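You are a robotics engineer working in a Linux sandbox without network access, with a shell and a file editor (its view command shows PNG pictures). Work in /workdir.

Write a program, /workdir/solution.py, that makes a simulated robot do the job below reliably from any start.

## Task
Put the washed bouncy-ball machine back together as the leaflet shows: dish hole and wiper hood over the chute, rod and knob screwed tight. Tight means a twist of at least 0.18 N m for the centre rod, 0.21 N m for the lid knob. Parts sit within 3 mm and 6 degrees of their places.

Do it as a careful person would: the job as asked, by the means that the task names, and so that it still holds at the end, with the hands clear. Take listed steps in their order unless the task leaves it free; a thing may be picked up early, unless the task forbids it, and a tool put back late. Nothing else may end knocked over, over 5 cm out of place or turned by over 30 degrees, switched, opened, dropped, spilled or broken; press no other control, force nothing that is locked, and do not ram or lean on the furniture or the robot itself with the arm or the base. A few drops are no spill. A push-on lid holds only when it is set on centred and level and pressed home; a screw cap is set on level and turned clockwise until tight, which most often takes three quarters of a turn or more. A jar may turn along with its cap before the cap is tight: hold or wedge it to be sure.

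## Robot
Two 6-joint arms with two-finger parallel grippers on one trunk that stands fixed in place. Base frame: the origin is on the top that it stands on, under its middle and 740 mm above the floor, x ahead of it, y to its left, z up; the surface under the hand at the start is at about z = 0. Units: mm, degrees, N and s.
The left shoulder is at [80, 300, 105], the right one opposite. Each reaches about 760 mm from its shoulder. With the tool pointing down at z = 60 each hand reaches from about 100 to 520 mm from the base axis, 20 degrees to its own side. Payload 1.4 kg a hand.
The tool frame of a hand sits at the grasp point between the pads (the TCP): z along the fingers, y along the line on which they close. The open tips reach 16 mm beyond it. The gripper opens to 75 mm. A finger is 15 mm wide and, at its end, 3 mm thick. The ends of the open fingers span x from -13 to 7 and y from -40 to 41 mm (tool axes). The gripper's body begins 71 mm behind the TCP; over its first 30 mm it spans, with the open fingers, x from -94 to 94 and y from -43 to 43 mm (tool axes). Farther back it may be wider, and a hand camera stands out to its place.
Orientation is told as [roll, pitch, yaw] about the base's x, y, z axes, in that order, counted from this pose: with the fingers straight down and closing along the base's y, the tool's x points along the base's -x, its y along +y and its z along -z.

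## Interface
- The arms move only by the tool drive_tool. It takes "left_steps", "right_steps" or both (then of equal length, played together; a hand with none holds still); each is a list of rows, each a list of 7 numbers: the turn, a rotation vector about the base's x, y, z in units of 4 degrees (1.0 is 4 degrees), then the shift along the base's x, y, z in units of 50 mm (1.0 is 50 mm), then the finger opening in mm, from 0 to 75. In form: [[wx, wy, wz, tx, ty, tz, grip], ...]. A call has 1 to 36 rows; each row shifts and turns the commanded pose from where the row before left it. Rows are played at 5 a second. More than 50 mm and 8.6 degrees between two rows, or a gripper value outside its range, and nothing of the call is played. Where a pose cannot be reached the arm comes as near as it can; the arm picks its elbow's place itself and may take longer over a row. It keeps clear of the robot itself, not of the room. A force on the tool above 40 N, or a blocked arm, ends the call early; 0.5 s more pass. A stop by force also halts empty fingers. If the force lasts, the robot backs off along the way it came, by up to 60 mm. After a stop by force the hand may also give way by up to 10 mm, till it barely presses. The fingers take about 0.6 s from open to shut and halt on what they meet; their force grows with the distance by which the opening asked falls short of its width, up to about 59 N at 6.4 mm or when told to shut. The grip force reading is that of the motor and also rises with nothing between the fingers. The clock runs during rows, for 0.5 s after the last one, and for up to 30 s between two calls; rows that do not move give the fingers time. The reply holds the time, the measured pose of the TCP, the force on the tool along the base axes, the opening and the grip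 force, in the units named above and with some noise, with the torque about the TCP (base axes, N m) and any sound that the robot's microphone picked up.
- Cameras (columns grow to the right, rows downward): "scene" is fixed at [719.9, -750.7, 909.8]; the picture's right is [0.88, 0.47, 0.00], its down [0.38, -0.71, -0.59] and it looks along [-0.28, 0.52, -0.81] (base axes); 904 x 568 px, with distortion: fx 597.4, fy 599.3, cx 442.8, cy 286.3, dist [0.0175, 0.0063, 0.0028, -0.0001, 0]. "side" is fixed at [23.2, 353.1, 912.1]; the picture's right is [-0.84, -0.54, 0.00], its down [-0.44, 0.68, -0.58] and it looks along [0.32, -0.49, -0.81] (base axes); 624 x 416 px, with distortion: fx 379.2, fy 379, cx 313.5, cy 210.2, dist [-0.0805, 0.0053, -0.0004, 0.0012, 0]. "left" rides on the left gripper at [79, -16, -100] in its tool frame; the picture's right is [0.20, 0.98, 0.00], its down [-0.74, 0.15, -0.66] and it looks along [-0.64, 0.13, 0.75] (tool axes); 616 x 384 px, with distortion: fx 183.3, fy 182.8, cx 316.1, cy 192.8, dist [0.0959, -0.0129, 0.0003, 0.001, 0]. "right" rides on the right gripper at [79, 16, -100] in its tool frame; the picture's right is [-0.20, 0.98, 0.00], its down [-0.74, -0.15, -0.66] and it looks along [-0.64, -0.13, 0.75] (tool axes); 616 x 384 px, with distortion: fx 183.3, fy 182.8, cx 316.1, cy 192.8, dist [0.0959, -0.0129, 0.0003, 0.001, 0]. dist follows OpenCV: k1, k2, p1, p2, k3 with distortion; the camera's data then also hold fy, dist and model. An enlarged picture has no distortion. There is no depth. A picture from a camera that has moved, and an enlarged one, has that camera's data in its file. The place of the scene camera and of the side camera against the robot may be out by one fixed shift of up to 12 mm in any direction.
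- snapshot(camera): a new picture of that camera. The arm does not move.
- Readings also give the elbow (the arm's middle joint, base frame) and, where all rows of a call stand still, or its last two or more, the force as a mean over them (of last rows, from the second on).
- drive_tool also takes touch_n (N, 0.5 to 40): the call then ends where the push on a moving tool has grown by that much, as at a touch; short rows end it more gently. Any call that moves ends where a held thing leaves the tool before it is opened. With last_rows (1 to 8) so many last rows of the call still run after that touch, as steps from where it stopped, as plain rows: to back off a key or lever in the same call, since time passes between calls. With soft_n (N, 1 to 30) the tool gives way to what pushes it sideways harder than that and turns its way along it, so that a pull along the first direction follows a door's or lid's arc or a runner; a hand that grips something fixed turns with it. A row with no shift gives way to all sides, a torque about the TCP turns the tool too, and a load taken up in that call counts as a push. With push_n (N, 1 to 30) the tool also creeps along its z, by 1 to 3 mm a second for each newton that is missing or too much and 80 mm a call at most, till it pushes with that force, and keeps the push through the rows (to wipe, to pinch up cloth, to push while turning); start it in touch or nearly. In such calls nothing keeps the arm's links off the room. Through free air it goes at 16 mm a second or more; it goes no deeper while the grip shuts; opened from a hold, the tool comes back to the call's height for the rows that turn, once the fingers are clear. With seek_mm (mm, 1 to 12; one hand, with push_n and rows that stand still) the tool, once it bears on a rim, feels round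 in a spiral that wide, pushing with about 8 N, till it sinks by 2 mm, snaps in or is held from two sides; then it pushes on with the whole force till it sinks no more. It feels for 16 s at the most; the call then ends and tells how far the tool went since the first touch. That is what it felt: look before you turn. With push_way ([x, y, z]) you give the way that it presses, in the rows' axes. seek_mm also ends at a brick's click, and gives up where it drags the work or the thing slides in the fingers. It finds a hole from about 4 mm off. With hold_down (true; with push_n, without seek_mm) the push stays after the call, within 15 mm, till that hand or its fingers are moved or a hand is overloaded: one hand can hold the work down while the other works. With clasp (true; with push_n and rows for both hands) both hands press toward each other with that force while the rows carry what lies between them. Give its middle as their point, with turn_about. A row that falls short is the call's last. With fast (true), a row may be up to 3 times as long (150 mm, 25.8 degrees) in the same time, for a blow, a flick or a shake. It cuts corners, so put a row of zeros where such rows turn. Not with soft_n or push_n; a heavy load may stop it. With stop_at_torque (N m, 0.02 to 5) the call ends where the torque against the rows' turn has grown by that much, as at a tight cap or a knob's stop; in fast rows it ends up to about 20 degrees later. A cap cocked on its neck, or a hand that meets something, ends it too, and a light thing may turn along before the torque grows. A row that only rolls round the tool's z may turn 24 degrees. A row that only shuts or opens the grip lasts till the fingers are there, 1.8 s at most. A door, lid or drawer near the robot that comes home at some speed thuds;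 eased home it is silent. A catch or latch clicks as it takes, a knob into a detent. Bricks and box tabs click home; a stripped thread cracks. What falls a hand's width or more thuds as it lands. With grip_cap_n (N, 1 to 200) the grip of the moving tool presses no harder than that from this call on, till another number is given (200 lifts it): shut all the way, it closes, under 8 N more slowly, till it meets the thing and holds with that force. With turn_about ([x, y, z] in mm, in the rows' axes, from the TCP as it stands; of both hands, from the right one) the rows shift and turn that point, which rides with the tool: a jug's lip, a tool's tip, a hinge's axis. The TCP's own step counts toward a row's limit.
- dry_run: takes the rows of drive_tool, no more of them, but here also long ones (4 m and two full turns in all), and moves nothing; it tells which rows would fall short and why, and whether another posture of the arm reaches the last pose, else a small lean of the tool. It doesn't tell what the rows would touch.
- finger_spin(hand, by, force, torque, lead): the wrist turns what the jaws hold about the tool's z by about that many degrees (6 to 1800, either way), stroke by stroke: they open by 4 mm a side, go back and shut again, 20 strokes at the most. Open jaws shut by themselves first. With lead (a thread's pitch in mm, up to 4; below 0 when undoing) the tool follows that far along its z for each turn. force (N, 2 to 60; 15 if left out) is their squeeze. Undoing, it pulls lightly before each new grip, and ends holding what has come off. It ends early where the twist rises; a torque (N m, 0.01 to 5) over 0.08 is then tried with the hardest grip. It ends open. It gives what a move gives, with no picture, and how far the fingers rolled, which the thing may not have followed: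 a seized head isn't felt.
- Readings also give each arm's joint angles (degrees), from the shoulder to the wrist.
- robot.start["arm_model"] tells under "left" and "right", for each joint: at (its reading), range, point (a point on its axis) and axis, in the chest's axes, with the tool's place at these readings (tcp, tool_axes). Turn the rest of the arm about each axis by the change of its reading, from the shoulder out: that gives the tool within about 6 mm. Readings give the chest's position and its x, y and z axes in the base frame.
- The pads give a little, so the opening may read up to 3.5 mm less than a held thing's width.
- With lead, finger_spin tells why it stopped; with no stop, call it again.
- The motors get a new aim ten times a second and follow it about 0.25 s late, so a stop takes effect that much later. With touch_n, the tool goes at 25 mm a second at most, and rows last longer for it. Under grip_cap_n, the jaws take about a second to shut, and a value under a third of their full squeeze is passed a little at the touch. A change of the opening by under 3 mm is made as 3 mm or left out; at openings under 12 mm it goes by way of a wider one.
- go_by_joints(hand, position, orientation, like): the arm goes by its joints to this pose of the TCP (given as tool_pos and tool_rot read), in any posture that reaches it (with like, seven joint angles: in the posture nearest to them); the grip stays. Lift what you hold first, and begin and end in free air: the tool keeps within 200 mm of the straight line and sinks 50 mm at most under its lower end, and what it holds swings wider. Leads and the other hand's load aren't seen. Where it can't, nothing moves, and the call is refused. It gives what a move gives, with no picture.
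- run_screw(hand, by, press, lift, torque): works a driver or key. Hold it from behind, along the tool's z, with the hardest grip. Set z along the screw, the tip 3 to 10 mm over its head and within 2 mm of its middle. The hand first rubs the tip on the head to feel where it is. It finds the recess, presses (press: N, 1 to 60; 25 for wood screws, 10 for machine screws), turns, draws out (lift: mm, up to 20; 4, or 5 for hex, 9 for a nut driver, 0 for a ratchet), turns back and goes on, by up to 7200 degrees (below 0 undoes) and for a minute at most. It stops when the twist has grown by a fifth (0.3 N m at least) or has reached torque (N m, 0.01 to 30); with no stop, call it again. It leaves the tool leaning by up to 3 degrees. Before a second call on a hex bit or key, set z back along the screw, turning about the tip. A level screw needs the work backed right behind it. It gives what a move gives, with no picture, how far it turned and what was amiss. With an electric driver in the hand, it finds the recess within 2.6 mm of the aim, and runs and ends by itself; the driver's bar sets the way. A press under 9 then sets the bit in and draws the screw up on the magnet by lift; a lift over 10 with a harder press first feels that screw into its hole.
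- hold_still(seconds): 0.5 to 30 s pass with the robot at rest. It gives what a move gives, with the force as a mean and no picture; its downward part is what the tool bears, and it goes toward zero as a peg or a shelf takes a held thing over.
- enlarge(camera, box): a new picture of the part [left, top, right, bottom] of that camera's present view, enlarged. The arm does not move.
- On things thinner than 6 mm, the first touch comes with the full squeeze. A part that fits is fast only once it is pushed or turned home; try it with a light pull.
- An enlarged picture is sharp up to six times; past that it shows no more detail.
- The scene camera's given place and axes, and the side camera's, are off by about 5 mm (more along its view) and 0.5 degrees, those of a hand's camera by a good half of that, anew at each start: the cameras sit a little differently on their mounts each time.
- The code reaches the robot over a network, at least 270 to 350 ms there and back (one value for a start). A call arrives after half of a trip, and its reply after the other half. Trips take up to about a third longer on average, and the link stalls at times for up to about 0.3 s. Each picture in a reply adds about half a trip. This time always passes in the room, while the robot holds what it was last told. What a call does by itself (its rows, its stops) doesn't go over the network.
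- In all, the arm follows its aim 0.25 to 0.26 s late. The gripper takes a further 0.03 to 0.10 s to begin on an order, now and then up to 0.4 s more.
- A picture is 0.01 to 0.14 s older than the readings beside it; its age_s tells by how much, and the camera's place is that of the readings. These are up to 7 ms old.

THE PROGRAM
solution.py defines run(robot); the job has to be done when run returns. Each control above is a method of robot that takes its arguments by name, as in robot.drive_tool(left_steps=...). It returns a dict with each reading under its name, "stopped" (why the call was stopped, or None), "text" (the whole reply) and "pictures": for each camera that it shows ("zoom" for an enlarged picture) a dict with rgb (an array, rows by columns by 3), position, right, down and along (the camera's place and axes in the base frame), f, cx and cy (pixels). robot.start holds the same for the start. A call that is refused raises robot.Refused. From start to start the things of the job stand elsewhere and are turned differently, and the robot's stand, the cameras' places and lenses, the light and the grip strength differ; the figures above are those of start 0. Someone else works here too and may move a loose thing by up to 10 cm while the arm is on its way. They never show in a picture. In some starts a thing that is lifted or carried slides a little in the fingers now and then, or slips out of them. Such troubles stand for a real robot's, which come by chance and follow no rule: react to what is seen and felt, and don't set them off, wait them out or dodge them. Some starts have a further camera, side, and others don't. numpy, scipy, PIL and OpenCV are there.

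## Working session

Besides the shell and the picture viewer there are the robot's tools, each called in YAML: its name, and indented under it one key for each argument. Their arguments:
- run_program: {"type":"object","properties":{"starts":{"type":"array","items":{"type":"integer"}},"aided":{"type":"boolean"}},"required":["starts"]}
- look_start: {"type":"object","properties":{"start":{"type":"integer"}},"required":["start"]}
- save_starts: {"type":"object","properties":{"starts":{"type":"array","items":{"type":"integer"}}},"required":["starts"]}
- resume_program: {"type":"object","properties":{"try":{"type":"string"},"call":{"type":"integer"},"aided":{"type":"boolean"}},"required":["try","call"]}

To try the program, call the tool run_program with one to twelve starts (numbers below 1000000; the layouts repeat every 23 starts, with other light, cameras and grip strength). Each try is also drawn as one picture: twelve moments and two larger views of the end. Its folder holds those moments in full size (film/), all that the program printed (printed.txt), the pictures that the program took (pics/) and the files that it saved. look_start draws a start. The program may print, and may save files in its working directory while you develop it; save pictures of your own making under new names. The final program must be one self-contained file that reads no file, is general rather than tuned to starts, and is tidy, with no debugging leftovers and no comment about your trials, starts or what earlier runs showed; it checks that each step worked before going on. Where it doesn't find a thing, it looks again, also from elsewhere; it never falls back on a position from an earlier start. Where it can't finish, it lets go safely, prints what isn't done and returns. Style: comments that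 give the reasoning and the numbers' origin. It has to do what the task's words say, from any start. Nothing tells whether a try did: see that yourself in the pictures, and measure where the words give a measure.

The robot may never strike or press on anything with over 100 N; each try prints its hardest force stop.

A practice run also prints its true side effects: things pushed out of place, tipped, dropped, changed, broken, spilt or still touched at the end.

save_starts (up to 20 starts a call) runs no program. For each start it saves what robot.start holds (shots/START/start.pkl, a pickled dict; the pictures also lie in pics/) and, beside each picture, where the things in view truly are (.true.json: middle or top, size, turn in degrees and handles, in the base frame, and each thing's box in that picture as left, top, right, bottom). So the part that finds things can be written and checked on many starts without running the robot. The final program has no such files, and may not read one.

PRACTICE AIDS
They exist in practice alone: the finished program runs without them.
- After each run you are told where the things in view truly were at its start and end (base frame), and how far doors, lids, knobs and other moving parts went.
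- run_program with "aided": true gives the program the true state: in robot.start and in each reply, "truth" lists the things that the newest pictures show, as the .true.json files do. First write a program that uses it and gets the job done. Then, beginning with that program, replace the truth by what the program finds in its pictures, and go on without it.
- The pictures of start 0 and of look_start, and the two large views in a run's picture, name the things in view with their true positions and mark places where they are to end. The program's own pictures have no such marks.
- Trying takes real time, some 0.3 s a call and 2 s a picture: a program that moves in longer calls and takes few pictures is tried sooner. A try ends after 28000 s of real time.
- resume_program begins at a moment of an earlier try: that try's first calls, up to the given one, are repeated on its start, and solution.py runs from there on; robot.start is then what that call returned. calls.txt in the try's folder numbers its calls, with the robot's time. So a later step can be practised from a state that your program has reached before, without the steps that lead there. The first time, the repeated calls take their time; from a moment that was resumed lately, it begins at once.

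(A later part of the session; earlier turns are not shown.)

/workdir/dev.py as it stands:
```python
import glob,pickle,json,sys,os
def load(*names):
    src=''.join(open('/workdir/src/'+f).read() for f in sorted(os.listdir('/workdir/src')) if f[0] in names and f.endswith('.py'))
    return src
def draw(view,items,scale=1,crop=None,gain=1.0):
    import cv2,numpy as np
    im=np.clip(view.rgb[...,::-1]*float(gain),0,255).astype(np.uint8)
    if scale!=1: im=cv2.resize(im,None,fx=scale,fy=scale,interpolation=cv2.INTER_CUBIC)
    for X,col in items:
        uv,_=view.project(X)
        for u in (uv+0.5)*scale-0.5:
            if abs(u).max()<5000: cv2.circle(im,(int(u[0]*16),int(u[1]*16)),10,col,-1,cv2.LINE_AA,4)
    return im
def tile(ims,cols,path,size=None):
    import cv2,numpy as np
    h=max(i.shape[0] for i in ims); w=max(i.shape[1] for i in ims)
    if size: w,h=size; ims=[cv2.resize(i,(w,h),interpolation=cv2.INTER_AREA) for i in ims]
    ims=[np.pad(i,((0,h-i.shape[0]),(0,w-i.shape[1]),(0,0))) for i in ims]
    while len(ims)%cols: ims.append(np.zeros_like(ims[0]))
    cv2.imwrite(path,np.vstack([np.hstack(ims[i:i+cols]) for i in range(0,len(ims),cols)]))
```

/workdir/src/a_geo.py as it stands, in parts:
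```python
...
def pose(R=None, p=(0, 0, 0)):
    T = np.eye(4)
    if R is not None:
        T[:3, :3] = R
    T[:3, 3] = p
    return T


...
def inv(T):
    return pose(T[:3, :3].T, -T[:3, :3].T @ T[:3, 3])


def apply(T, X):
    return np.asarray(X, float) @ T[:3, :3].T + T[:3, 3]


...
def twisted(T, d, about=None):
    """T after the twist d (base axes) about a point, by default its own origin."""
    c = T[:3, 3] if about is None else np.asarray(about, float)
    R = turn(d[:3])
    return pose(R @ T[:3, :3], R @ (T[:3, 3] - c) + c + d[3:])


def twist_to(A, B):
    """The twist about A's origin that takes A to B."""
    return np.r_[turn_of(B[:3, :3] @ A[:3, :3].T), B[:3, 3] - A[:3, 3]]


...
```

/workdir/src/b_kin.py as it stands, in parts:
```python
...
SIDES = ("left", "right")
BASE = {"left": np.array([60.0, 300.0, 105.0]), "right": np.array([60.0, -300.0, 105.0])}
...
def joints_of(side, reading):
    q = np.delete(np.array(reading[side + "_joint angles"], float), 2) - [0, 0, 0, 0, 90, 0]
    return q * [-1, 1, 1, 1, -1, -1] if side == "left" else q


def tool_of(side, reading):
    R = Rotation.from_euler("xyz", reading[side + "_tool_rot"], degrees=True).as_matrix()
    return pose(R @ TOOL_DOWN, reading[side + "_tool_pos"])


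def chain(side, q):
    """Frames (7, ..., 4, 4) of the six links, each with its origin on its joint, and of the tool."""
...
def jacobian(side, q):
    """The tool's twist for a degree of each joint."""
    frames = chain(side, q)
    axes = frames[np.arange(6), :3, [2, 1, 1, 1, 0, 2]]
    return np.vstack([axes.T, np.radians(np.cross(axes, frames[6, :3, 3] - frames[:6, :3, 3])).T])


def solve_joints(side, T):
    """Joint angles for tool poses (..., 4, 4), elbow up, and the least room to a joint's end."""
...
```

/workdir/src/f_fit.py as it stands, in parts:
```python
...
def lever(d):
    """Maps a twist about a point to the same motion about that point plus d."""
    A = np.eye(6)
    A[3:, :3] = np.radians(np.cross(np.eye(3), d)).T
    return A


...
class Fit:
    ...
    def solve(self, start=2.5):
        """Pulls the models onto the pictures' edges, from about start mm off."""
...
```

```bash
cd /workdir; grep step /tmp/armfit.log | awk 'NR<=24 || (NR>48 && NR<=72)' | cut -c1-100; cat > /tmp/t.py <<'E'
import dev,pickle
exec(dev.load(*'abcdefg'))
np.set_printoptions(precision=2,suppress=True,linewidth=200)
res=pickle.load(open('armfit.pkl','rb'))
for S in (1,10,19,21):
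    for side in SIDES:
        L=[e for e in res[S] if e['side']==side and e['tag']!='step']
        for e in L: print(S,side,e['tag'],joints_of(side,e['r']),tool_of(side,e['r'])[:3,3].round())
E
python3 - < /tmp/t.py | grep pose; grep -c None runs/007*/log.txt
```

```text
1 3 left step 0.29 0 [-7 -6] 0.7 [ 0.84 -2.6   0.53 -5.26  4.05 -2.1 ] [0.06 0.07 0.08 0.36 0.41 0.3
1 4 left step 0.29 0 [-7 -6] 0.69 [ 0.82 -2.54  0.54 -5.15  4.12 -2.11] [0.06 0.07 0.08 0.36 0.4  0.
1 5 left step 0.29 0 [-6 -6] 0.71 [ 0.99 -2.85  0.57 -6.41  3.16 -2.28] [0.06 0.07 0.08 0.36 0.4  0.
1 6 left step 0.3 0 [-7 -6] 0.68 [ 0.71 -2.65  0.54 -5.26  4.68 -2.74] [0.06 0.07 0.08 0.36 0.4  0.3
1 7 left step 0.3 0 [-7 -6] 0.69 [ 0.81 -2.78  0.58 -5.85  4.22 -2.72] [0.06 0.07 0.08 0.36 0.4  0.3
1 8 left step 0.3 0 [-7 -6] 0.7 [ 0.82 -2.77  0.6  -5.83  4.3  -2.61] [0.06 0.07 0.08 0.36 0.4  0.32
1 9 left step 0.29 0 [-7 -7] 0.7 [ 0.97 -2.92  0.63 -6.49  3.76 -2.49] [0.06 0.07 0.08 0.36 0.41 0.3
1 10 left step 0.28 0 [-7 -6] 0.7 [ 1.03 -2.75  0.58 -6.04  3.43 -1.96] [0.06 0.07 0.08 0.35 0.4  0.
1 11 left step 0.29 0 [-6 -6] 0.7 [ 1.02 -2.67  0.5  -5.67  3.14 -1.53] [0.06 0.07 0.08 0.36 0.4  0.
1 12 left step 0.29 0 [-6 -6] 0.7 [ 1.03 -2.59  0.49 -5.38  3.11 -1.4 ] [0.06 0.07 0.08 0.35 0.4  0.
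1 13 left step 0.29 0 [-6 -6] 0.69 [ 1.01 -2.52  0.43 -5.22  2.82 -1.49] [0.06 0.07 0.08 0.36 0.4  0
1 14 left step 0.28 0 [-6 -6] 0.69 [ 0.97 -2.64  0.48 -5.72  3.26 -1.88] [0.06 0.07 0.08 0.36 0.4  0
1 15 left step 0.29 0 [-6 -6] 0.68 [ 0.88 -2.46  0.42 -4.92  3.69 -1.78] [0.06 0.07 0.08 0.36 0.4  0
1 16 left step 0.27 0 [-7 -6] 0.68 [ 0.91 -2.48  0.54 -4.79  4.01 -1.96] [0.06 0.07 0.08 0.36 0.4  0
1 17 left step 0.27 0 [-7 -6] 0.68 [ 0.93 -2.55  0.53 -5.18  4.09 -1.83] [0.06 0.07 0.08 0.36 0.4  0
1 18 left step 0.27 0 [-7 -7] 0.68 [ 0.87 -2.6   0.6  -5.23  4.48 -2.22] [0.06 0.07 0.08 0.36 0.4  0
1 19 left step 0.27 0 [-8 -6] 0.68 [ 0.87 -2.58  0.6  -5.21  4.47 -2.12] [0.06 0.07 0.08 0.36 0.4  0
1 20 left step 0.28 0 [-8 -7] 0.68 [ 0.81 -2.41  0.58 -4.34  5.23 -2.05] [0.06 0.07 0.08 0.36 0.4  0
1 21 left step 0.28 0 [-7 -7] 0.68 [ 0.94 -2.57  0.63 -4.97  4.34 -2.06] [0.06 0.07 0.08 0.36 0.4  0
1 22 left step 0.28 0 [-8 -6] 0.68 [ 0.98 -2.82  0.69 -6.3   4.45 -2.27] [0.06 0.07 0.08 0.36 0.41 0
1 23 left step 0.28 0 [-8 -6] 0.7 [ 1.   -2.72  0.71 -5.97  4.32 -2.15] [0.06 0.07 0.08 0.36 0.41 0.
1 24 left step 0.28 0 [-8 -7] 0.69 [ 1.03 -2.6   0.71 -5.5   4.26 -1.89] [0.06 0.07 0.08 0.36 0.41 0
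1 25 left step 0.28 0 [-8 -6] 0.67 [ 0.83 -2.43  0.64 -4.85  5.02 -1.95] [0.06 0.07 0.08 0.36 0.4  0
1 26 left step 0.29 0 [-7 -6] 0.68 [ 0.82 -2.47  0.6  -5.03  4.81 -2.1 ] [0.06 0.07 0.08 0.35 0.4  0
10 3 left step 0.34 2 [-5 -2] 0.83 [ 2.44  1.01 -0.48  3.53 -2.53  2.32] [0.05 0.08 0.07 0.35 0.35 0
10 4 left step 0.34 2 [-6 -2] 0.83 [ 2.43  0.99 -0.44  3.34 -2.25  2.4 ] [0.05 0.08 0.07 0.35 0.35 0
10 5 left step 0.34 2 [-6 -3] 0.82 [ 2.42  1.02 -0.45  3.74 -1.97  2.35] [0.05 0.08 0.07 0.35 0.35 0
10 6 left step 0.34 2 [-6 -2] 0.83 [ 2.43  1.01 -0.48  3.49 -2.22  2.41] [0.05 0.08 0.07 0.35 0.35 0
10 7 left step 0.34 2 [-6 -2] 0.83 [ 2.42  1.   -0.48  3.49 -2.2   2.38] [0.05 0.08 0.07 0.35 0.35 0
10 8 left step 0.33 2 [-6 -3] 0.82 [ 2.45  0.96 -0.43  3.48 -2.1   2.32] [0.05 0.08 0.07 0.35 0.34 0
10 9 left step 0.33 2 [-6 -3] 0.82 [ 2.43  0.99 -0.44  3.4  -2.06  2.33] [0.05 0.08 0.07 0.35 0.34 0
10 10 left step 0.35 2 [-5 -2] 0.82 [ 2.42  1.1  -0.51  3.83 -2.21  2.17] [0.05 0.08 0.07 0.35 0.34 
10 11 left step 0.35 2 [-4 -2] 0.82 [ 2.46  1.06 -0.56  3.46 -2.9   2.5 ] [0.05 0.08 0.07 0.35 0.35 
10 12 left step 0.35 2 [-4 -2] 0.83 [ 2.42  1.08 -0.55  3.71 -2.79  2.27] [0.05 0.08 0.07 0.35 0.35 
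10 13 left step 0.35 2 [-4 -3] 0.82 [ 2.4   1.08 -0.56  3.74 -2.71  2.22] [0.05 0.08 0.07 0.35 0.35 
10 14 left step 0.36 2 [-5 -3] 0.84 [ 2.4   1.11 -0.57  3.67 -2.5   2.37] [0.05 0.08 0.07 0.34 0.34 
10 15 left step 0.34 2 [-5 -2] 0.82 [ 2.41  1.07 -0.51  3.42 -2.18  2.32] [0.05 0.08 0.07 0.35 0.34 
10 16 left step 0.34 2 [-5 -2] 0.82 [ 2.41  1.09 -0.5   3.47 -2.15  2.35] [0.05 0.08 0.07 0.34 0.34 
10 17 left step 0.33 2 [-7 -3] 0.82 [ 2.41  1.09 -0.37  3.47 -1.62  2.32] [0.05 0.08 0.07 0.35 0.34 
10 18 left step 0.33 2 [-7 -3] 0.82 [ 2.41  1.1  -0.33  3.63 -1.47  2.37] [0.05 0.08 0.07 0.35 0.34 
10 19 left step 0.32 2 [-5 -2] 0.81 [ 2.44  0.97 -0.32  3.75 -1.54  2.11] [0.05 0.08 0.07 0.35 0.35 
10 20 left step 0.33 2 [-6 -3] 0.83 [ 2.42  1.02 -0.35  3.93 -1.23  2.19] [0.05 0.08 0.07 0.35 0.35 
10 21 left step 0.33 2 [-7 -3] 0.82 [ 2.41  1.04 -0.34  3.9  -1.21  2.31] [0.05 0.08 0.07 0.35 0.35 
10 22 left step 0.33 2 [-6 -3] 0.82 [ 2.41  1.02 -0.31  3.89 -1.52  2.29] [0.05 0.08 0.07 0.35 0.35 
10 23 left step 0.33 2 [-6 -3] 0.82 [ 2.41  1.07 -0.37  3.78 -1.81  2.44] [0.05 0.08 0.07 0.35 0.35 
10 24 left step 0.33 2 [-7 -3] 0.82 [ 2.41  1.06 -0.32  3.61 -1.54  2.42] [0.05 0.08 0.07 0.35 0.35 
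10 25 left step 0.33 2 [-5 -2] 0.83 [ 2.43  1.1  -0.35  3.9  -1.45  2.49] [0.05 0.08 0.07 0.35 0.35 
10 26 left step 0.33 2 [-5 -2] 0.84 [ 2.42  1.12 -0.35  3.91 -1.42  2.52] [0.05 0.08 0.07 0.35 0.35 
1 right pose [ 36.2 -11.1 103.7  81.2  12.2  -3.2] [ 242. -213.  174.]
1 right pose [ 43.3   9.3  75.1  62.  -13.7 -93.2] [382.  -1. 246.]
1 right pose [  37.4   25.9   67.4   63.6  -11.7 -107.5] [455.  -7. 168.]
1 right pose [  39.5   -0.5  109.6   32.4  -15.  -105.8] [392. -24. 161.]
1 right pose [ 61.7  25.9  79.4  57.5  18.2 102.1] [292. 108. 104.]
10 right pose [ 11.  -14.8 116.1  74.2 -31.6 -47.1] [ 238. -204.  137.]
10 right pose [ -5.6 -15.2 103.3  84.9 -37.8 -85.7] [ 284. -255.  197.]
10 right pose [  2.4 -30.1 127.   53.5 -33.9 -93.4] [ 315. -233.  159.]
10 right pose [  34.9  -27.4  129.8   25.1  -13.2 -103.1] [ 351. -102.  204.]
10 right pose [ 66.7 -18.9 111.9  66.8  31.8 -19.1] [ 236. -142.  193.]
10 right pose [-14.8 -19.1 111.9  56.9 -55.   83.5] [ 337. -207.  285.]
19 left pose [-48.2  13.9  80.4  65.2  18.7 -20.3] [258. -24. 176.]
19 left pose [-57.   22.7  66.2  79.5 -20.7 -25. ] [299.   8. 174.]
19 left pose [-54.4  11.6  70.8  84.1 -42.3  26.6] [345. 120. 268.]
19 left pose [-53.8  30.2  46.6  62.  -15.1  44.2] [416. -63. 256.]
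19 left pose [-49.    1.4 103.1  35.3 -17.  101.4] [408.  37. 203.]
19 left pose [ -45.6   18.1   75.1   42.2   -0.2 -101.5] [ 397. -105.  237.]
19 left pose [-21.6  22.7  74.8  48.3  44.  -85.8] [435.  -7. 240.]
19 left pose [-12.8  24.5  66.4  67.8  44.3 -83. ] [446.  61. 248.]
19 right pose [ -1.2  14.1  78.7  81.2 -13.6  78.6] [ 409. -226.  184.]
19 right pose [ 36.4 -11.1 102.6  82.1  11.6  -3. ] [ 241. -211.  178.]
19 right pose [61.9  4.8 95.1 52.  25.4 -8. ] [297. -19. 169.]
19 right pose [ 38.4  12.5  77.5  59.   17.  -66.8] [ 444. -107.  224.]
19 right pose [-52.7 -12.1 117.8  68.5 -11.1 -56.5] [ 189. -475.  110.]
21 left pose [ -9.9   8.  110.1  82.8  24.5   2.3] [225. 203. 109.]
21 left pose [ -9.8  -2.  108.6  78.6  36.4 -46.9] [251. 141. 172.]
21 left pose [-23.7  17.7  84.8  67.7  50.3 -71.3] [331.  12. 214.]
21 left pose [-13.1  24.2  66.5  67.2  45.  -83.5] [445.  58. 252.]
21 left pose [-21.4  22.3  75.   48.   44.3 -85.8] [435.  -6. 242.]
21 left pose [ -25.2   15.8   73.1   55.7   33.9 -106.1] [418.  -9. 277.]
21 left pose [ -45.6   18.    75.2   41.6   -0.  -102.4] [ 398. -106.  240.]
21 left pose [-51.4   8.8  72.4  69.2  -9.7 -91.9] [307. -34. 250.]
21 left pose [ -29.4  -20.4  118.3   45.4   12.7 -101.8] [301.  74. 202.]
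21 left pose [-33.6 -23.6 128.6  34.4  17.5 -83.4] [263.  54. 171.]
21 left pose [-42.9 -11.7 122.7  24.5 -26.3 -17. ] [357. 109. 139.]
21 left pose [-31.5 -12.9 115.6  23.3  54.9  -0.8] [266.  14. 232.]
21 left pose [-35.9  15.4  92.1  13.7  10.7  65.4] [504. -11. 201.]
21 left pose [-47.7  14.9  82.1  42.5 -14.5  39.3] [421.   6. 195.]
21 left pose [-48.7 -27.3 133.8   8.5   2.   62.9] [324.  51. 207.]
21 left pose [-53.7  36.1  39.5  68.9  13.  -10.7] [ 318. -129.  221.]
21 right pose [ 28.4  32.3  56.4  77.9 -31.7  20.8] [375. -15. 183.]
21 right pose [ 38.2  -7.3  87.1  74.1 -33.2  -5.3] [220. -63. 256.]
21 right pose [ 12.  -25.4 103.3  74.7 -15.4 -22.5] [ 257. -229.  222.]
21 right pose [ -5.9 -25.9 104.4  75.4 -18.8 -14. ] [ 261. -277.  221.]
21 right pose [ -6.2  -0.3 104.2  79.9 -44.2 -35.3] [ 290. -227.  160.]
21 right pose [-21.3   3.6  94.3  83.8 -40.3 -22.8] [ 319. -299.  184.]
21 right pose [ -6.  -15.2 102.6  84.6 -38.3 -84.2] [ 287. -255.  201.]
21 right pose [ 11.2 -14.9 116.4  74.5 -32.  -47.9] [ 236. -204.  136.]
21 right pose [ 18.2 -28.6 110.6  83.2 -48.  -37.7] [ 166. -154.  223.]
21 right pose [ 36.3  -1.9  81.4  84.2  23.6 -37.6] [ 330. -214.  256.]
21 right pose [ 25.9 -22.1 103.8  54.8  22.4 -72.6] [ 366. -265.  281.]
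21 right pose [  5.7 -11.7 126.4  31.4 -23.4 -78.8] [ 398. -240.  108.]
21 right pose [  36.8   25.1   68.3   63.1  -11.7 -107.1] [456. -13. 169.]
21 right pose [ -8.   25.2  54.2  84.1 -34.5 -95.4] [ 497. -303.  223.]
21 right pose [-12.8 -29.  113.9  57.  -35.   40.7] [ 305. -233.  244.]
21 right pose [ -7.7 -10.7 105.4  50.9 -29.1  63.4] [ 389. -228.  228.]
runs/007_start1/log.txt:15
runs/007_start10/log.txt:16
runs/007_start19/log.txt:31
runs/007_start21/log.txt:66
```

```bash
cd /workdir; cat > /tmp/t.py <<'E'
import dev,pickle
from scipy.optimize import least_squares
exec(dev.load(*'abcdefg'))
np.set_printoptions(precision=2,suppress=True,linewidth=200)
res=pickle.load(open('armfit.pkl','rb'))
def grav(side,q):
    fr=chain(side,q); axes=fr[np.arange(6),:3,[2,1,1,1,0,2]]
    M=[(1,(0,0,132),1.4),(2,(-50,0,130),1.0),(3,(-30,0,50),0.45),(4,(0,0,10),0.4),(6,(-35,0,-90),0.7)]
    t=np.zeros(6)
    for k,c,m in M:
        p=apply(fr[k],np.array(c,float))
        for j in range(min(k+1,6)): t[j]+=axes[j]@np.cross((p-fr[j][:3,3])/1000,[0,0,-9.81*m])
    return t
for S in (1,10,19,21):
    for side in SIDES:
        L=[e for e in res[S] if e['side']==side and e['tag']!='step']
        if len(L)<9: continue
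        m0=np.mean([inv(tool_of(side,e['r']))@e['told'] for e in L],0); m0=pose(Rotation.from_matrix(m0[:3,:3]).as_matrix(),m0[:3,3])
        Q=[solve_joints(side,e['told']@inv(m0))[0] for e in L]; G=[grav(side,q) for q in Q]
        for model in (0,1,2):
            def f(x,raw=False):
                R=[]
                for e,q,g in zip(L,Q,G):
                    T=chain(side,q+x[:6]+x[12:18]*g*(model>0)+x[18:24]*np.radians(q-np.mean(Q,0))*(model>1))[-1]@twisted(m0,x[6:12])
                    R.append(twist_to(T,e['T']))
                R=np.array(R)
                if raw: return R
                return np.r_[(R/[.15,.15,.15,1,1,1]).ravel(),x[:6]/2,x[6:9]/1,x[9:12]/3,x[12:18]/[.3,.3,.3,1,1,1],x[18:]/1]
            s=least_squares(f,np.zeros(24),loss='soft_l1'); R=f(s.x,True)
            print(S,side,model,len(L),'off',s.x[:6],'mount',s.x[6:12],'sag',s.x[12:18] if model else '',s.x[18:] if model>1 else '','| res',1.48*np.median(np.abs(R),0))
E
python3 - < /tmp/t.py
```

```text
1 right 0 9 off [-1.49  0.64  0.68  0.86 -2.62 -1.67] mount [ 0.18 -0.63 -0.41 -1.78  0.04  0.74] sag   | res [0.23 0.05 0.26 3.44 2.01 1.67]
1 right 1 9 off [-1.54  1.1  -0.07  0.66 -2.61 -1.8 ] mount [ 0.44 -0.7  -0.36 -1.89 -0.21  1.04] sag [ 0.   -0.04  0.09  0.57  2.47 -0.04]  | res [0.17 0.1  0.15 3.92 3.01 1.5 ]
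1 right 2 9 off [-1.5   1.43 -0.44  0.75 -2.67 -1.69] mount [ 0.56 -1.17 -0.38 -2.67 -0.15  1.05] sag [-0.   -0.07  0.16  0.39  0.63 -0.03] [ 0.05 -0.26 -0.15  0.47 -2.14  0.03] | res [0.18 0.09 0.08 2.86 4.05 1.36]
10 right 0 10 off [ 0.23  0.05 -0.31  0.49  0.82 -0.94] mount [-0.08 -0.36 -0.14  3.17 -0.01  0.49] sag   | res [0.16 0.09 0.16 0.83 0.65 0.73]
10 right 1 10 off [ 0.15  0.13 -0.93  0.55  1.23 -1.1 ] mount [-0.1  -0.47 -0.18  3.08  0.02  1.14] sag [-0.   -0.02  0.09  0.26 -1.36 -0.04]  | res [0.07 0.11 0.14 0.67 0.66 0.58]
10 right 2 10 off [ 0.06 -0.04 -0.94  0.66  0.92 -1.22] mount [-0.07 -0.43 -0.17  3.12 -0.11  1.82] sag [-0.    0.05  0.07  0.43 -0.19 -0.08] [ 0.25  0.12  0.27  0.14  0.69 -0.06] | res [0.1  0.07 0.18 0.75 0.66 0.52]
19 left 0 12 off [-0.42  0.51 -1.14  1.59 -1.94  0.05] mount [-0.16  0.1  -0.51  4.03  1.93 -1.85] sag   | res [0.17 0.11 0.23 1.09 1.18 1.17]
19 left 1 12 off [-0.43  0.34 -0.63  1.08 -1.9   0.07] mount [-0.26  0.23 -0.54  4.14  2.11 -1.87] sag [-0.    0.02 -0.1   0.67  0.45 -0.65]  | res [0.11 0.04 0.23 1.01 1.25 1.1 ]
19 left 2 12 off [-0.43  0.35 -0.29  0.53 -1.89  0.08] mount [-0.3   0.28 -0.56  4.32  2.23 -1.76] sag [-0.    0.02 -0.17  1.36  0.39 -0.08] [ 0.08  0.51  0.68  0.74 -0.09  0.06] | res [0.09 0.08 0.18 1.08 1.18 0.96]
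19 right 0 9 off [-0.69  1.47 -2.11  2.97 -0.2   1.22] mount [ 0.2  -0.75 -0.12 -3.88  1.46  8.2 ] sag   | res [1.33 0.2  0.28 1.56 1.39 3.51]
19 right 1 9 off [-0.58  3.77 -1.6   2.9   0.26  1.31] mount [-0.31 -1.86 -0.11 -3.86  1.5   7.23] sag [ 0.   -0.29 -0.05  0.74 -7.84  0.18]  | res [0.16 0.13 0.29 0.65 1.69 1.99]
19 right 2 9 off [-0.35  2.66 -0.56  1.92 -0.16  1.24] mount [ 0.07 -1.53  0.24 -3.86 -0.18  3.26] sag [-0.   -0.09 -0.13  1.11 -0.46 -0.16] [-0.3   0.02  1.93  0.    3.34 -0.05] | res [0.1  0.1  0.14 0.56 1.08 0.34]
21 left 0 24 off [-0.91 -2.52  2.5  -3.06 -1.2  -0.15] mount [ 0.17 -0.12 -0.15  0.37  0.42  0.14] sag   | res [0.5  0.41 0.25 3.11 5.35 4.05]
21 left 1 24 off [-1.   -3.13  5.93 -3.91 -1.28 -0.19] mount [ 0.15 -0.16 -0.16  1.27  0.32 -0.87] sag [-0.    0.1  -0.62  1.08 -0.29 -0.3 ]  | res [0.27 0.46 0.27 1.98 6.55 3.63]
21 left 2 24 off [-0.95 -3.12  5.32 -2.54 -1.53 -0.08] mount [-0.15 -0.27 -0.2   0.28  0.71  2.09] sag [ 0.    0.06 -0.53 -0.21 -2.63 -0.1 ] [ 1.73  0.24 -0.87 -1.93 -0.4  -0.04] | res [0.15 0.51 0.43 1.95 2.9  1.37]
21 right 0 24 off [-0.91  1.55 -1.23  2.32 -1.87 -0.82] mount [-0.18 -0.08 -0.26  4.21  0.59 -1.71] sag   | res [0.21 0.32 0.13 1.27 1.9  2.75]
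21 right 1 24 off [-0.91  1.46 -1.81  2.11 -1.9  -0.8 ] mount [-0.22 -0.03 -0.25  4.2   0.55 -1.48] sag [-0.    0.02  0.09  0.38  0.18 -1.44]  | res [0.22 0.18 0.14 1.23 2.26 2.94]
21 right 2 24 off [-0.96  0.73 -0.68  2.27 -1.82 -0.86] mount [-0.14 -0.01 -0.24  3.89  0.45 -1.43] sag [-0.    0.17 -0.1   0.22 -0.6  -0.13] [-0.07 -1.28  0.16 -0.18 -0.48  0.14] | res [0.21 0.21 0.14 1.22 1.91 2.52]
```

```bash
cd /workdir; grep '^21' /tmp/armfit.log | grep -v step | awk '{print $2,$3,$4,$5,$0}' | sed -E 's/^([0-9]+ [a-z]+ [a-z]+).*\] (0\.[0-9]+) \[.*\] \[.*/\1 \2/' | tr '\n' ';' | cut -c1-900; echo; cat >> /tmp/t.py <<'E'
import sys
S=21
for side,mt in (('left',[0.15,-.16,-.16,1.27,.32,-.87]),('right',[-.2,-.05,-.25,4.2,.55,-1.5])):
    L=[e for e in res[S] if e['side']==side and e['tag']!='step']
    m0=np.mean([inv(tool_of(side,e['r']))@e['told'] for e in L],0); m0=pose(Rotation.from_matrix(m0[:3,:3]).as_matrix(),m0[:3,3])
    print(m0)
    for e in L:
        q=solve_joints(side,e['told']@inv(m0))[0]; qt=solve_joints(side,e['T']@inv(twisted(m0,np.array(mt))))[0]
        print(e['tag'][0],q.round(),qt-q,grav(side,q)[1:5])
E
python3 - < /tmp/t.py | tail -56
```

```text
3 left pose 0.63;4 left pose 0.68;5 left pose 0.63;6 left pose 0.68;7 left again 0.69;8 left again 0.67;9 left pose 0.68;10 left pose 0.64;11 left pose 0.66;12 left pose 0.7;13 left again 0.69;14 left again 0.7;15 left pose 0.69;16 left pose 0.66;17 left pose 0.73;18 left pose 0.68;19 left again 0.67;20 left again 0.67;21 left pose 0.75;22 left pose 0.74;23 left pose 0.68;24 left pose 0.65;25 left again 0.65;26 left again 0.66;54 right pose 0.8;55 right pose 0.72;56 right pose 0.74;57 right pose 0.74;58 right again 0.74;59 right again 0.74;60 right pose 0.77;61 right pose 0.73;62 right pose 0.74;63 right pose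 0.75;64 right again 0.75;65 right again 0.76;66 right pose 0.74;67 right pose 0.75;68 right pose 0.77;69 right pose 0.73;70 right again 0.73;71 right again 0.73;72 right pose 0.62;73 right pose 0.78;74 right pose 0.79;75 right pose 0.77;76 right again 0.77;77 right again 0.74;

[[  0.2   -0.74  -0.64  78.89]
 [  0.98   0.15   0.13 -16.39]
 [  0.    -0.66   0.75 -99.33]
 [  0.     0.     0.     1.  ]]
p [-10.   8. 110.  83.  24.   2.] [-0.17 -3.    3.29 -4.31 -0.3  -0.19] [ 5.78  4.59 -0.48 -0.22]
p [-10.  -2. 109.  79.  36. -47.] [-0.05 -3.06  2.55 -2.9  -0.47  0.25] [ 4.85  5.15 -0.04 -0.37]
p [-24.  18.  85.  68.  50. -71.] [-0.75 -3.22  4.04 -4.91 -1.03 -0.9 ] [ 8.08  5.53  0.34 -0.46]
p [-13.  24.  67.  67.  45. -84.] [-0.48 -3.13  3.97 -3.94 -0.81  0.14] [ 9.09  5.66  0.64 -0.41]
a [-13.  24.  67.  67.  45. -83.] [-0.18 -2.99  3.94 -3.97 -0.67  0.15] [ 9.02  5.65  0.64 -0.41]
a [-13.  25.  67.  67.  43. -84.] [-0.41 -3.06  4.08 -4.03 -0.74  0.12] [ 9.19  5.66  0.62 -0.4 ]
p [-21.  22.  75.  48.  44. -86.] [-0.57 -2.93  3.87 -4.2  -1.14 -0.13] [ 9.22  6.03  0.89 -0.36]
p [ -25.   16.   73.   56.   34. -106.] [-0.9  -3.71  4.54 -4.42 -1.43 -0.32] [ 8.23  5.94  0.96 -0.3 ]
p [ -46.   18.   75.   41.   -0. -102.] [-1.08 -2.29  2.97 -3.42 -1.31 -0.25] [ 8.88  6.3   1.23 -0.04]
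p [-52.   9.  72.  69. -10. -92.] [-1.93 -1.39  1.23 -2.15 -1.74 -1.18] [6.91 5.62 0.9  0.03]
a [-51.   8.  71.  70.  -9. -91.] [-1.97 -1.37  1.04 -2.01 -1.77 -1.19] [6.7  5.56 0.93 0.02]
a [-52.   9.  71.  70. -11. -93.] [-2.19 -1.41  1.27 -2.16 -1.82 -1.19] [6.92 5.58 0.9  0.04]
p [ -30.  -20.  118.   45.   13. -102.] [-1.26 -2.98  1.61 -1.81 -1.16 -0.53] [ 3.25  6.19  1.05 -0.15]
p [-34. -24. 129.  34.  17. -83.] [-1.37 -2.87  1.45 -1.84 -1.49 -0.73] [ 2.92  6.29  1.09 -0.17]
p [-43. -12. 123.  25. -26. -17.] [-1.52 -2.02  0.46 -0.82 -1.57 -0.65] [4.59 6.3  1.13 0.17]
p [-31. -13. 116.  23.  55.  -1.] [-2.08 -2.69  1.36 -2.9  -2.42 -1.07] [ 4.45  6.32  1.13 -0.27]
a [-31. -14. 115.  24.  56.   1.] [-1.74 -2.8   1.45 -3.03 -2.32 -1.1 ] [ 4.29  6.31  1.13 -0.27]
a [-31. -13. 116.  23.  55.  -0.] [-2.08 -2.64  1.31 -2.96 -2.41 -1.13] [ 4.45  6.31  1.13 -0.27]
p [-36.  15.  92.  14.  11.  65.] [-1.24 -2.12  2.   -2.8  -1.56 -0.13] [ 8.83  6.6   1.41 -0.02]
p [-48.  15.  82.  43. -15.  39.] [-1.66 -1.    0.35 -1.66 -1.7  -0.78] [8.38 6.21 1.07 0.14]
p [-49. -27. 134.   8.   2.  63.] [-3.38 -1.85 -0.04 -0.93 -3.77 -0.78] [2.81 6.67 1.48 0.02]
p [-54.  36.  39.  69.  13. -11.] [-1.63 -1.24  1.75 -3.26 -2.09 -0.75] [10.43  5.46  0.97 -0.11]
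a [-53.  39.  35.  72.  14. -10.] [-1.57 -1.69  2.69 -3.81 -2.   -0.72] [10.58  5.34  0.95 -0.12]
a [-54.  39.  36.  71.  13. -12.] [-1.82 -1.43  2.27 -3.54 -2.02 -0.77] [10.69  5.4   0.94 -0.11]
[[  -0.2    -0.74   -0.64   78.66]
 [   0.98   -0.15   -0.13   16.17]
 [   0.     -0.66    0.75 -100.23]
 [   0.      0.      0.      1.  ]]
p [ 28.  32.  56.  78. -32.  21.] [-1.3   3.87 -6.33  5.85 -1.31 -1.37] [9.88 5.38 0.42 0.31]
p [ 38.  -7.  87.  74. -33.  -5.] [-1.99  1.48 -1.43  3.6  -1.8  -2.16] [4.33 5.39 0.72 0.27]
p [ 12. -25. 103.  75. -15. -22.] [-0.9   1.1  -0.68  2.14 -1.81 -0.97] [1.78 5.39 0.79 0.11]
p [ -6. -26. 104.  75. -19. -14.] [-0.25  0.86 -0.25  1.5  -1.75 -0.22] [1.69 5.37 0.75 0.15]
a [ -6. -26. 104.  76. -19. -14.] [-0.29  0.87 -0.28  1.53 -1.77 -0.22] [1.63 5.34 0.74 0.15]
a [ -6. -26. 105.  75. -20. -14.] [-0.46  0.89 -0.26  1.46 -1.75 -0.17] [1.71 5.38 0.74 0.16]
p [ -6.  -0. 104.  80. -44. -35.] [-0.72  1.92 -2.25  2.37 -1.88 -0.5 ] [ 5.14  5.18 -0.01  0.37]
p [-21.   4.  94.  84. -40. -23.] [-0.36  1.74 -2.1   2.23 -2.25 -0.14] [5.71 5.18 0.03 0.35]
p [ -6. -15. 103.  85. -38. -84.] [-1.24  1.77 -1.37  2.6  -2.19 -1.17] [3.05 5.27 0.34 0.3 ]
p [ 11. -15. 116.  75. -32. -48.] [-1.4   1.79 -1.49  2.41 -1.71 -1.27] [3.21 5.38 0.2  0.26]
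a [ 11. -16. 116.  75. -31. -47.] [-1.28  1.83 -1.47  2.44 -1.7  -1.33] [3.12 5.39 0.22 0.25]
a [ 11. -15. 117.  74. -32. -48.] [-1.38  1.74 -1.39  2.28 -1.7  -1.25] [3.21 5.38 0.2  0.26]
p [ 18. -29. 110.  83. -48. -38.] [-2.45  1.93 -0.9   3.34 -1.91 -3.11] [1.17 5.2  0.44 0.38]
p [ 36.  -2.  82.  84.  24. -38.] [-1.2   0.97 -0.67  2.04 -1.89 -1.27] [ 4.89  5.17  0.51 -0.25]
p [ 26. -22. 104.  55.  22. -73.] [-1.08  0.8   0.07  1.66 -2.47 -1.31] [ 2.71  5.88  1.13 -0.2 ]
p [  6. -12. 127.  31. -23. -79.] [-0.86  1.76 -1.41  2.6  -1.89 -1.02] [4.39 6.1  0.97 0.14]
a [  6. -12. 126.  32. -23. -79.] [-0.84  1.68 -1.28  2.52 -1.86 -0.99] [4.39 6.09 0.96 0.14]
a [  5. -11. 127.  32. -24. -80.] [-1.04  1.78 -1.34  2.46 -1.86 -0.96] [4.46 6.06 0.94 0.15]
p [  37.   25.   68.   63.  -12. -107.] [ 0.5   3.82 -5.22  5.65  1.59 -0.62] [9.42 5.84 0.77 0.05]
p [ -8.  25.  54.  84. -34. -95.] [-0.88  2.47 -3.9   4.2  -2.15 -0.67] [8.81 5.22 0.56 0.26]
p [-13. -29. 114.  57. -35.  41.] [-0.64  1.23 -0.46  1.55 -1.85 -0.56] [1.75 5.82 0.97 0.28]
p [ -8. -11. 105.  51. -29.  63.] [-1.11  1.74 -1.67  2.65 -1.95 -0.8 ] [4.47 6.02 0.92 0.27]
a [ -7. -10. 104.  52. -29.  64.] [-1.1   2.45 -2.35  3.15 -2.27 -0.86] [4.51 6.01 0.92 0.27]
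a [ -8. -10. 105.  50. -30.  62.] [-1.39  2.64 -2.46  3.21 -2.32 -0.9 ] [4.63 6.03 0.91 0.28]
```

```bash
cd /workdir; cat > armmodel.py <<'E'
import dev,pickle
exec(dev.load(*'abcdefg'))
np.set_printoptions(precision=2,suppress=True,linewidth=200)
res=pickle.load(open('armfit.pkl','rb'))
def grav(side,q):
    fr=chain(side,q); axes=fr[np.arange(6),:3,[2,1,1,1,0,2]]
    M=[(1,(0,0,132),1.4),(2,(-50,0,130),1.0),(3,(-30,0,50),0.45),(4,(0,0,10),0.4),(6,(-35,0,-90),0.7)]
    t=np.zeros(6)
    for k,c,m in M:
        p=apply(fr[k],np.array(c,float))
        for j in range(min(k+1,6)): t[j]+=axes[j]@np.cross((p-fr[j][:3,3])/1000,[0,0,-9.81*m])
    return t
def feats(side,q,C):
    fr=chain(side,q); F={}; c=C[:3,3]
    J=lever(c-fr[6][:3,3])@jacobian(side,q); g=grav(side,q)
    for j in range(6):
        F['off%d'%j]=J[:,j]*2
        F['sag%d'%j]=J[:,j]*g[j]*[1,.3,.3,1,2,5][j]
        for k in (1,2):
            F['har%d_%d'%(j,k)]=np.c_[J[:,j]*np.sin(k*np.radians(q[j])),J[:,j]*np.cos(k*np.radians(q[j]))]
    for k,T in [('B',pose(p=BASE[side]))]+list(enumerate(fr[:6]))+[('C',C)]:
        for a in range(3):
            F['t%s%s'%(k,'xyz'[a])]=np.r_[0,0,0,T[:3,a]]*5
            F['r%s%s'%(k,'xyz'[a])]=lever(c-T[:3,3])@np.r_[T[:3,a],0,0,0]*1
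    return {k:v.reshape(6,-1) for k,v in F.items()}
sets=[]
for S,side in ((21,'left'),(21,'right'),(19,'left'),(10,'right'),(19,'right'),(1,'right')):
    L=[e for e in res[S] if e['side']==side and e['tag']!='step']
    m0=np.mean([inv(tool_of(side,e['r']))@e['told'] for e in L],0); m0=pose(Rotation.from_matrix(m0[:3,:3]).as_matrix(),m0[:3,3])
    L=[e for e in L if e['tag']=='pose']
    if (S,side) in((19,'right'),(1,'right')): L=L[:-1]
    sets.append(([feats(side,solve_joints(side,e['told']@inv(m0))[0],e['told']) for e in L],np.array([twist_to(e['told'],e['T']) for e in L])))
W=1/np.array([.15,.15,.15,1,1,1])
def fit(keys,show=False):
    tot=0
    for F,Y in sets:
        A=np.vstack([np.hstack([f[k] for k in keys])*W[:,None] for f in F]); y=(Y*W).ravel()
        H=A.T@A+np.eye(A.shape[1]); x=np.linalg.solve(H,A.T@y); r=y-A@x
        tot+=r@r+x@x+np.linalg.slogdet(H)[1]
        if show: print(x,'|',(r.reshape(-1,6)/W).std(0))
    return tot
keys=['off%d'%j for j in range(6)]+['tCx','tCy','tCz']
print(fit(keys,True))
for it in range(8):
    c=sorted((fit(keys+[k]),k) for k in sets[0][0][0] if k not in keys)
    print([(round(a),k) for a,k in c[:5]]); keys.append(c[0][1])
fit(keys,True)
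E
python3 armmodel.py
```

```text
[-0.46 -1.08  1.   -1.53 -0.52 -0.19  0.34  0.2  -0.16] | [0.45 0.34 0.32 1.3  2.81 3.74]
[-0.49  0.63 -0.58  1.33 -0.95 -0.61 -0.12 -0.25 -0.53] | [0.93 0.27 0.19 1.58 2.68 2.68]
[-0.27  0.26 -0.49  0.72 -1.02 -0.27  0.82 -0.19 -0.83] | [0.2  0.2  0.23 0.81 0.87 1.02]
[ 0.02  0.12 -0.18  0.34  0.39 -0.75  0.13 -0.46 -0.23] | [0.35 0.38 0.19 1.28 0.99 0.73]
[-0.27  0.82 -0.44  0.7   0.35  0.53 -0.19  0.17  0.29] | [0.08 0.16 0.14 1.88 1.7  1.6 ]
[-0.81  0.11  0.78  0.08 -1.53 -1.03  0.17  0.6   0.38] | [0.09 0.39 0.08 2.46 1.62 1.31]
2590.632871680815
[(1655, 'tBx'), (2116, 'rBy'), (2183, 't0y'), (2183, 't1y'), (2183, 't2y')]
[(1393, 'rBy'), (1536, 'r1z'), (1554, 'rCz'), (1554, 'rCy'), (1579, 'r5x')]
[(1288, 'rCz'), (1288, 'rCy'), (1311, 'har4_2'), (1315, 'r5y'), (1316, 'har4_1')]
[(1213, 'sag3'), (1216, 'har4_2'), (1217, 'har4_1'), (1236, 'r5y'), (1237, 'rCx')]
[(1143, 'har4_2'), (1144, 'har4_1'), (1158, 'har1_1'), (1160, 'sag1'), (1170, 'har1_2')]
[(1082, 'har1_1'), (1083, 'sag1'), (1093, 'har1_2'), (1122, 't0z'), (1122, 'tBz')]
[(1064, 'r1z'), (1073, 't0z'), (1073, 'tBz'), (1076, 'r2x'), (1077, 'har0_1')]
[(1056, 't0z'), (1056, 'tBz'), (1059, 'har4_1'), (1060, 't0x'), (1061, 'har0_1')]
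[-0.05  0.1   0.15 -1.72 -0.09  0.12  0.25  0.1   0.29 -2.62 -0.72 -0.13  0.48 -0.24  0.06  0.34  0.02  0.3   0.6 ] | [0.14 0.12 0.13 0.79 0.71 0.56]
[-0.07  0.61  0.16  1.34 -1.22 -0.64  0.29 -0.05 -0.89  2.44 -1.7   0.72  0.69 -0.67  0.77  0.72 -0.48 -0.52 -0.73] | [0.52 0.21 0.17 0.8  2.49 1.11]
[-0.4   0.11  0.19  0.33 -0.74 -0.51  0.98 -0.14 -0.87  0.89 -0.75  0.27  0.27 -0.22 -0.06  0.39 -0.11  0.27  0.21] | [0.11 0.12 0.11 0.66 0.54 0.73]
[ 0.01  0.4   0.04 -0.05  0.49 -0.6  -0.04 -0.63 -0.38  0.1  -1.16  0.19  0.58  0.12 -0.72 -0.31  0.08  0.17  0.18] | [0.16 0.1  0.16 0.55 0.83 0.46]
[ 0.1   0.07  0.54  0.63  0.41  0.88  0.03  0.52  0.62  1.83 -0.58 -0.09  0.34 -0.19 -0.29  0.23  0.06 -0.23 -0.03] | [0.02 0.05 0.08 0.52 0.24 0.47]
[-0.28 -0.5  -0.11  0.86 -0.93 -0.83  0.45  0.52  0.64  1.    0.96 -0.33  0.94  0.46 -0.55  0.41  0.05 -0.55 -1.34] | [0.08 0.06 0.04 0.73 0.5  1.12]
```

```bash
cd /workdir
cat > /tmp/prog.py <<'E'
def run(robot):
    log=open('log.txt','w'); np.set_printoptions(precision=2,suppress=True,linewidth=200)
    r=robot.start; T0=tool_of('left',r)
    def go(d,n=1,g=0,tag='',text=False,**k):
        nonlocal r
        r=robot.drive_tool(left_steps=[[0,0,0]+list(np.array(d)/50/n)+[g]]*n,**k)
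        print(tag,d,k,'t',r['t'],twist_to(T0,tool_of('left',r)),r['left_force'],r.get('left_mean force'),r['stopped'],file=log)
        if text: print(r['text'],file=log)
    go([0,0,0],3,text=True)
    for i in range(6): go([0,0,0])
    for i in range(16): go([0,.3,0])
    for i in range(16): go([0,0,-.3])
    go([0,0,-70],7)
    go([0,0,-40],10,touch_n=5,text=True)
    go([0,0,0],3)
    for i in range(8): go([0,0,-1.5])
    go([0,0,0],3)
    for i in range(4): go([0,0,3])
    go([0,0,20],2)
    go([0,0,-40],20,touch_n=10,text=True)
    go([0,0,20],2)
    go([0,0,-15],3)
    go([0,0,0],8,push_n=8,text=True)
    go([0,0,0],3)
    go([0,0,20],2)
    go([0,0,-40],10,touch_n=2)
    go([0,0,40],2)
    p=robot.enlarge(camera='left',box=[0,0,616,384]); print(list(p),p['text'],{k:v for k,v in p['pictures']['zoom'].items() if k!='rgb'},file=log)
E
python3 -c "
import dev
open('solution.py','w').write(dev.load(*'ab')+open('/tmp/prog.py').read())"
```

```text
(no output)
```

run_program:
  starts: [0]

```text
start 0: the program ran to its end; ended at 82 s after 65 calls; force stops 0; side effects: none; picture: runs/008_start0/film.png
truly, at the start (base frame, mm): machine foot middle [286.0, -188.0, 82.0], turned -118.0 degrees; coin cup middle [470.0, -169.0, 18.0], turned 143.0 degrees; ball chute middle [107.0, 50.0, 17.0], turned 13.0 degrees; machine body middle [481.0, 120.0, 50.0], turned 76.0 degrees; coin mechanism middle [367.0, -2.0, 27.0], turned 115.0 degrees; hopper dish middle [238.0, 179.0, 19.0], turned 71.0 degrees; pocket wheel middle [403.0, -331.0, 12.0], turned -37.0 degrees; wiper plate middle [510.0, -249.0, 12.0], turned -28.0 degrees; clear globe middle [682.0, -430.0, 50.0], turned -133.0 degrees; machine lid middle [516.0, -527.0, 16.0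], turned -61.0 degrees; centre rod middle [643.0, -337.0, 58.0], turned -29.0 degrees; lid knob middle [579.0, -350.0, 10.0], turned -34.0 degrees; sealed jar of bouncy balls middle [346.0, 389.0, 61.0], turned -45.0 degrees
truly, at the end (base frame, mm): machine foot middle [286.0, -188.0, 82.0], turned -118.0 degrees; coin cup middle [470.0, -169.0, 18.0], turned 143.0 degrees; ball chute middle [107.0, 50.0, 17.0], turned 13.0 degrees; machine body middle [481.0, 120.0, 50.0], turned 76.0 degrees; coin mechanism middle [367.0, -2.0, 27.0], turned 115.0 degrees; hopper dish middle [238.0, 179.0, 19.0], turned 71.0 degrees; pocket wheel middle [403.0, -331.0, 12.0], turned -37.0 degrees; wiper plate middle [510.0, -249.0, 12.0], turned -28.0 degrees; clear globe middle [682.0, -430.0, 50.0], turned -133.0 degrees; machine lid middle [516.0, -527.0, 16.0], turned -61.0 degrees; centre rod middle [643.0, -337.0, 58.0], turned -29.0 degrees; lid knob middle [579.0, -350.0, 10.0], turned -34.0 degrees; sealed jar of bouncy balls middle [346.0, 389.0, 61.0], turned -45.0 degrees
```

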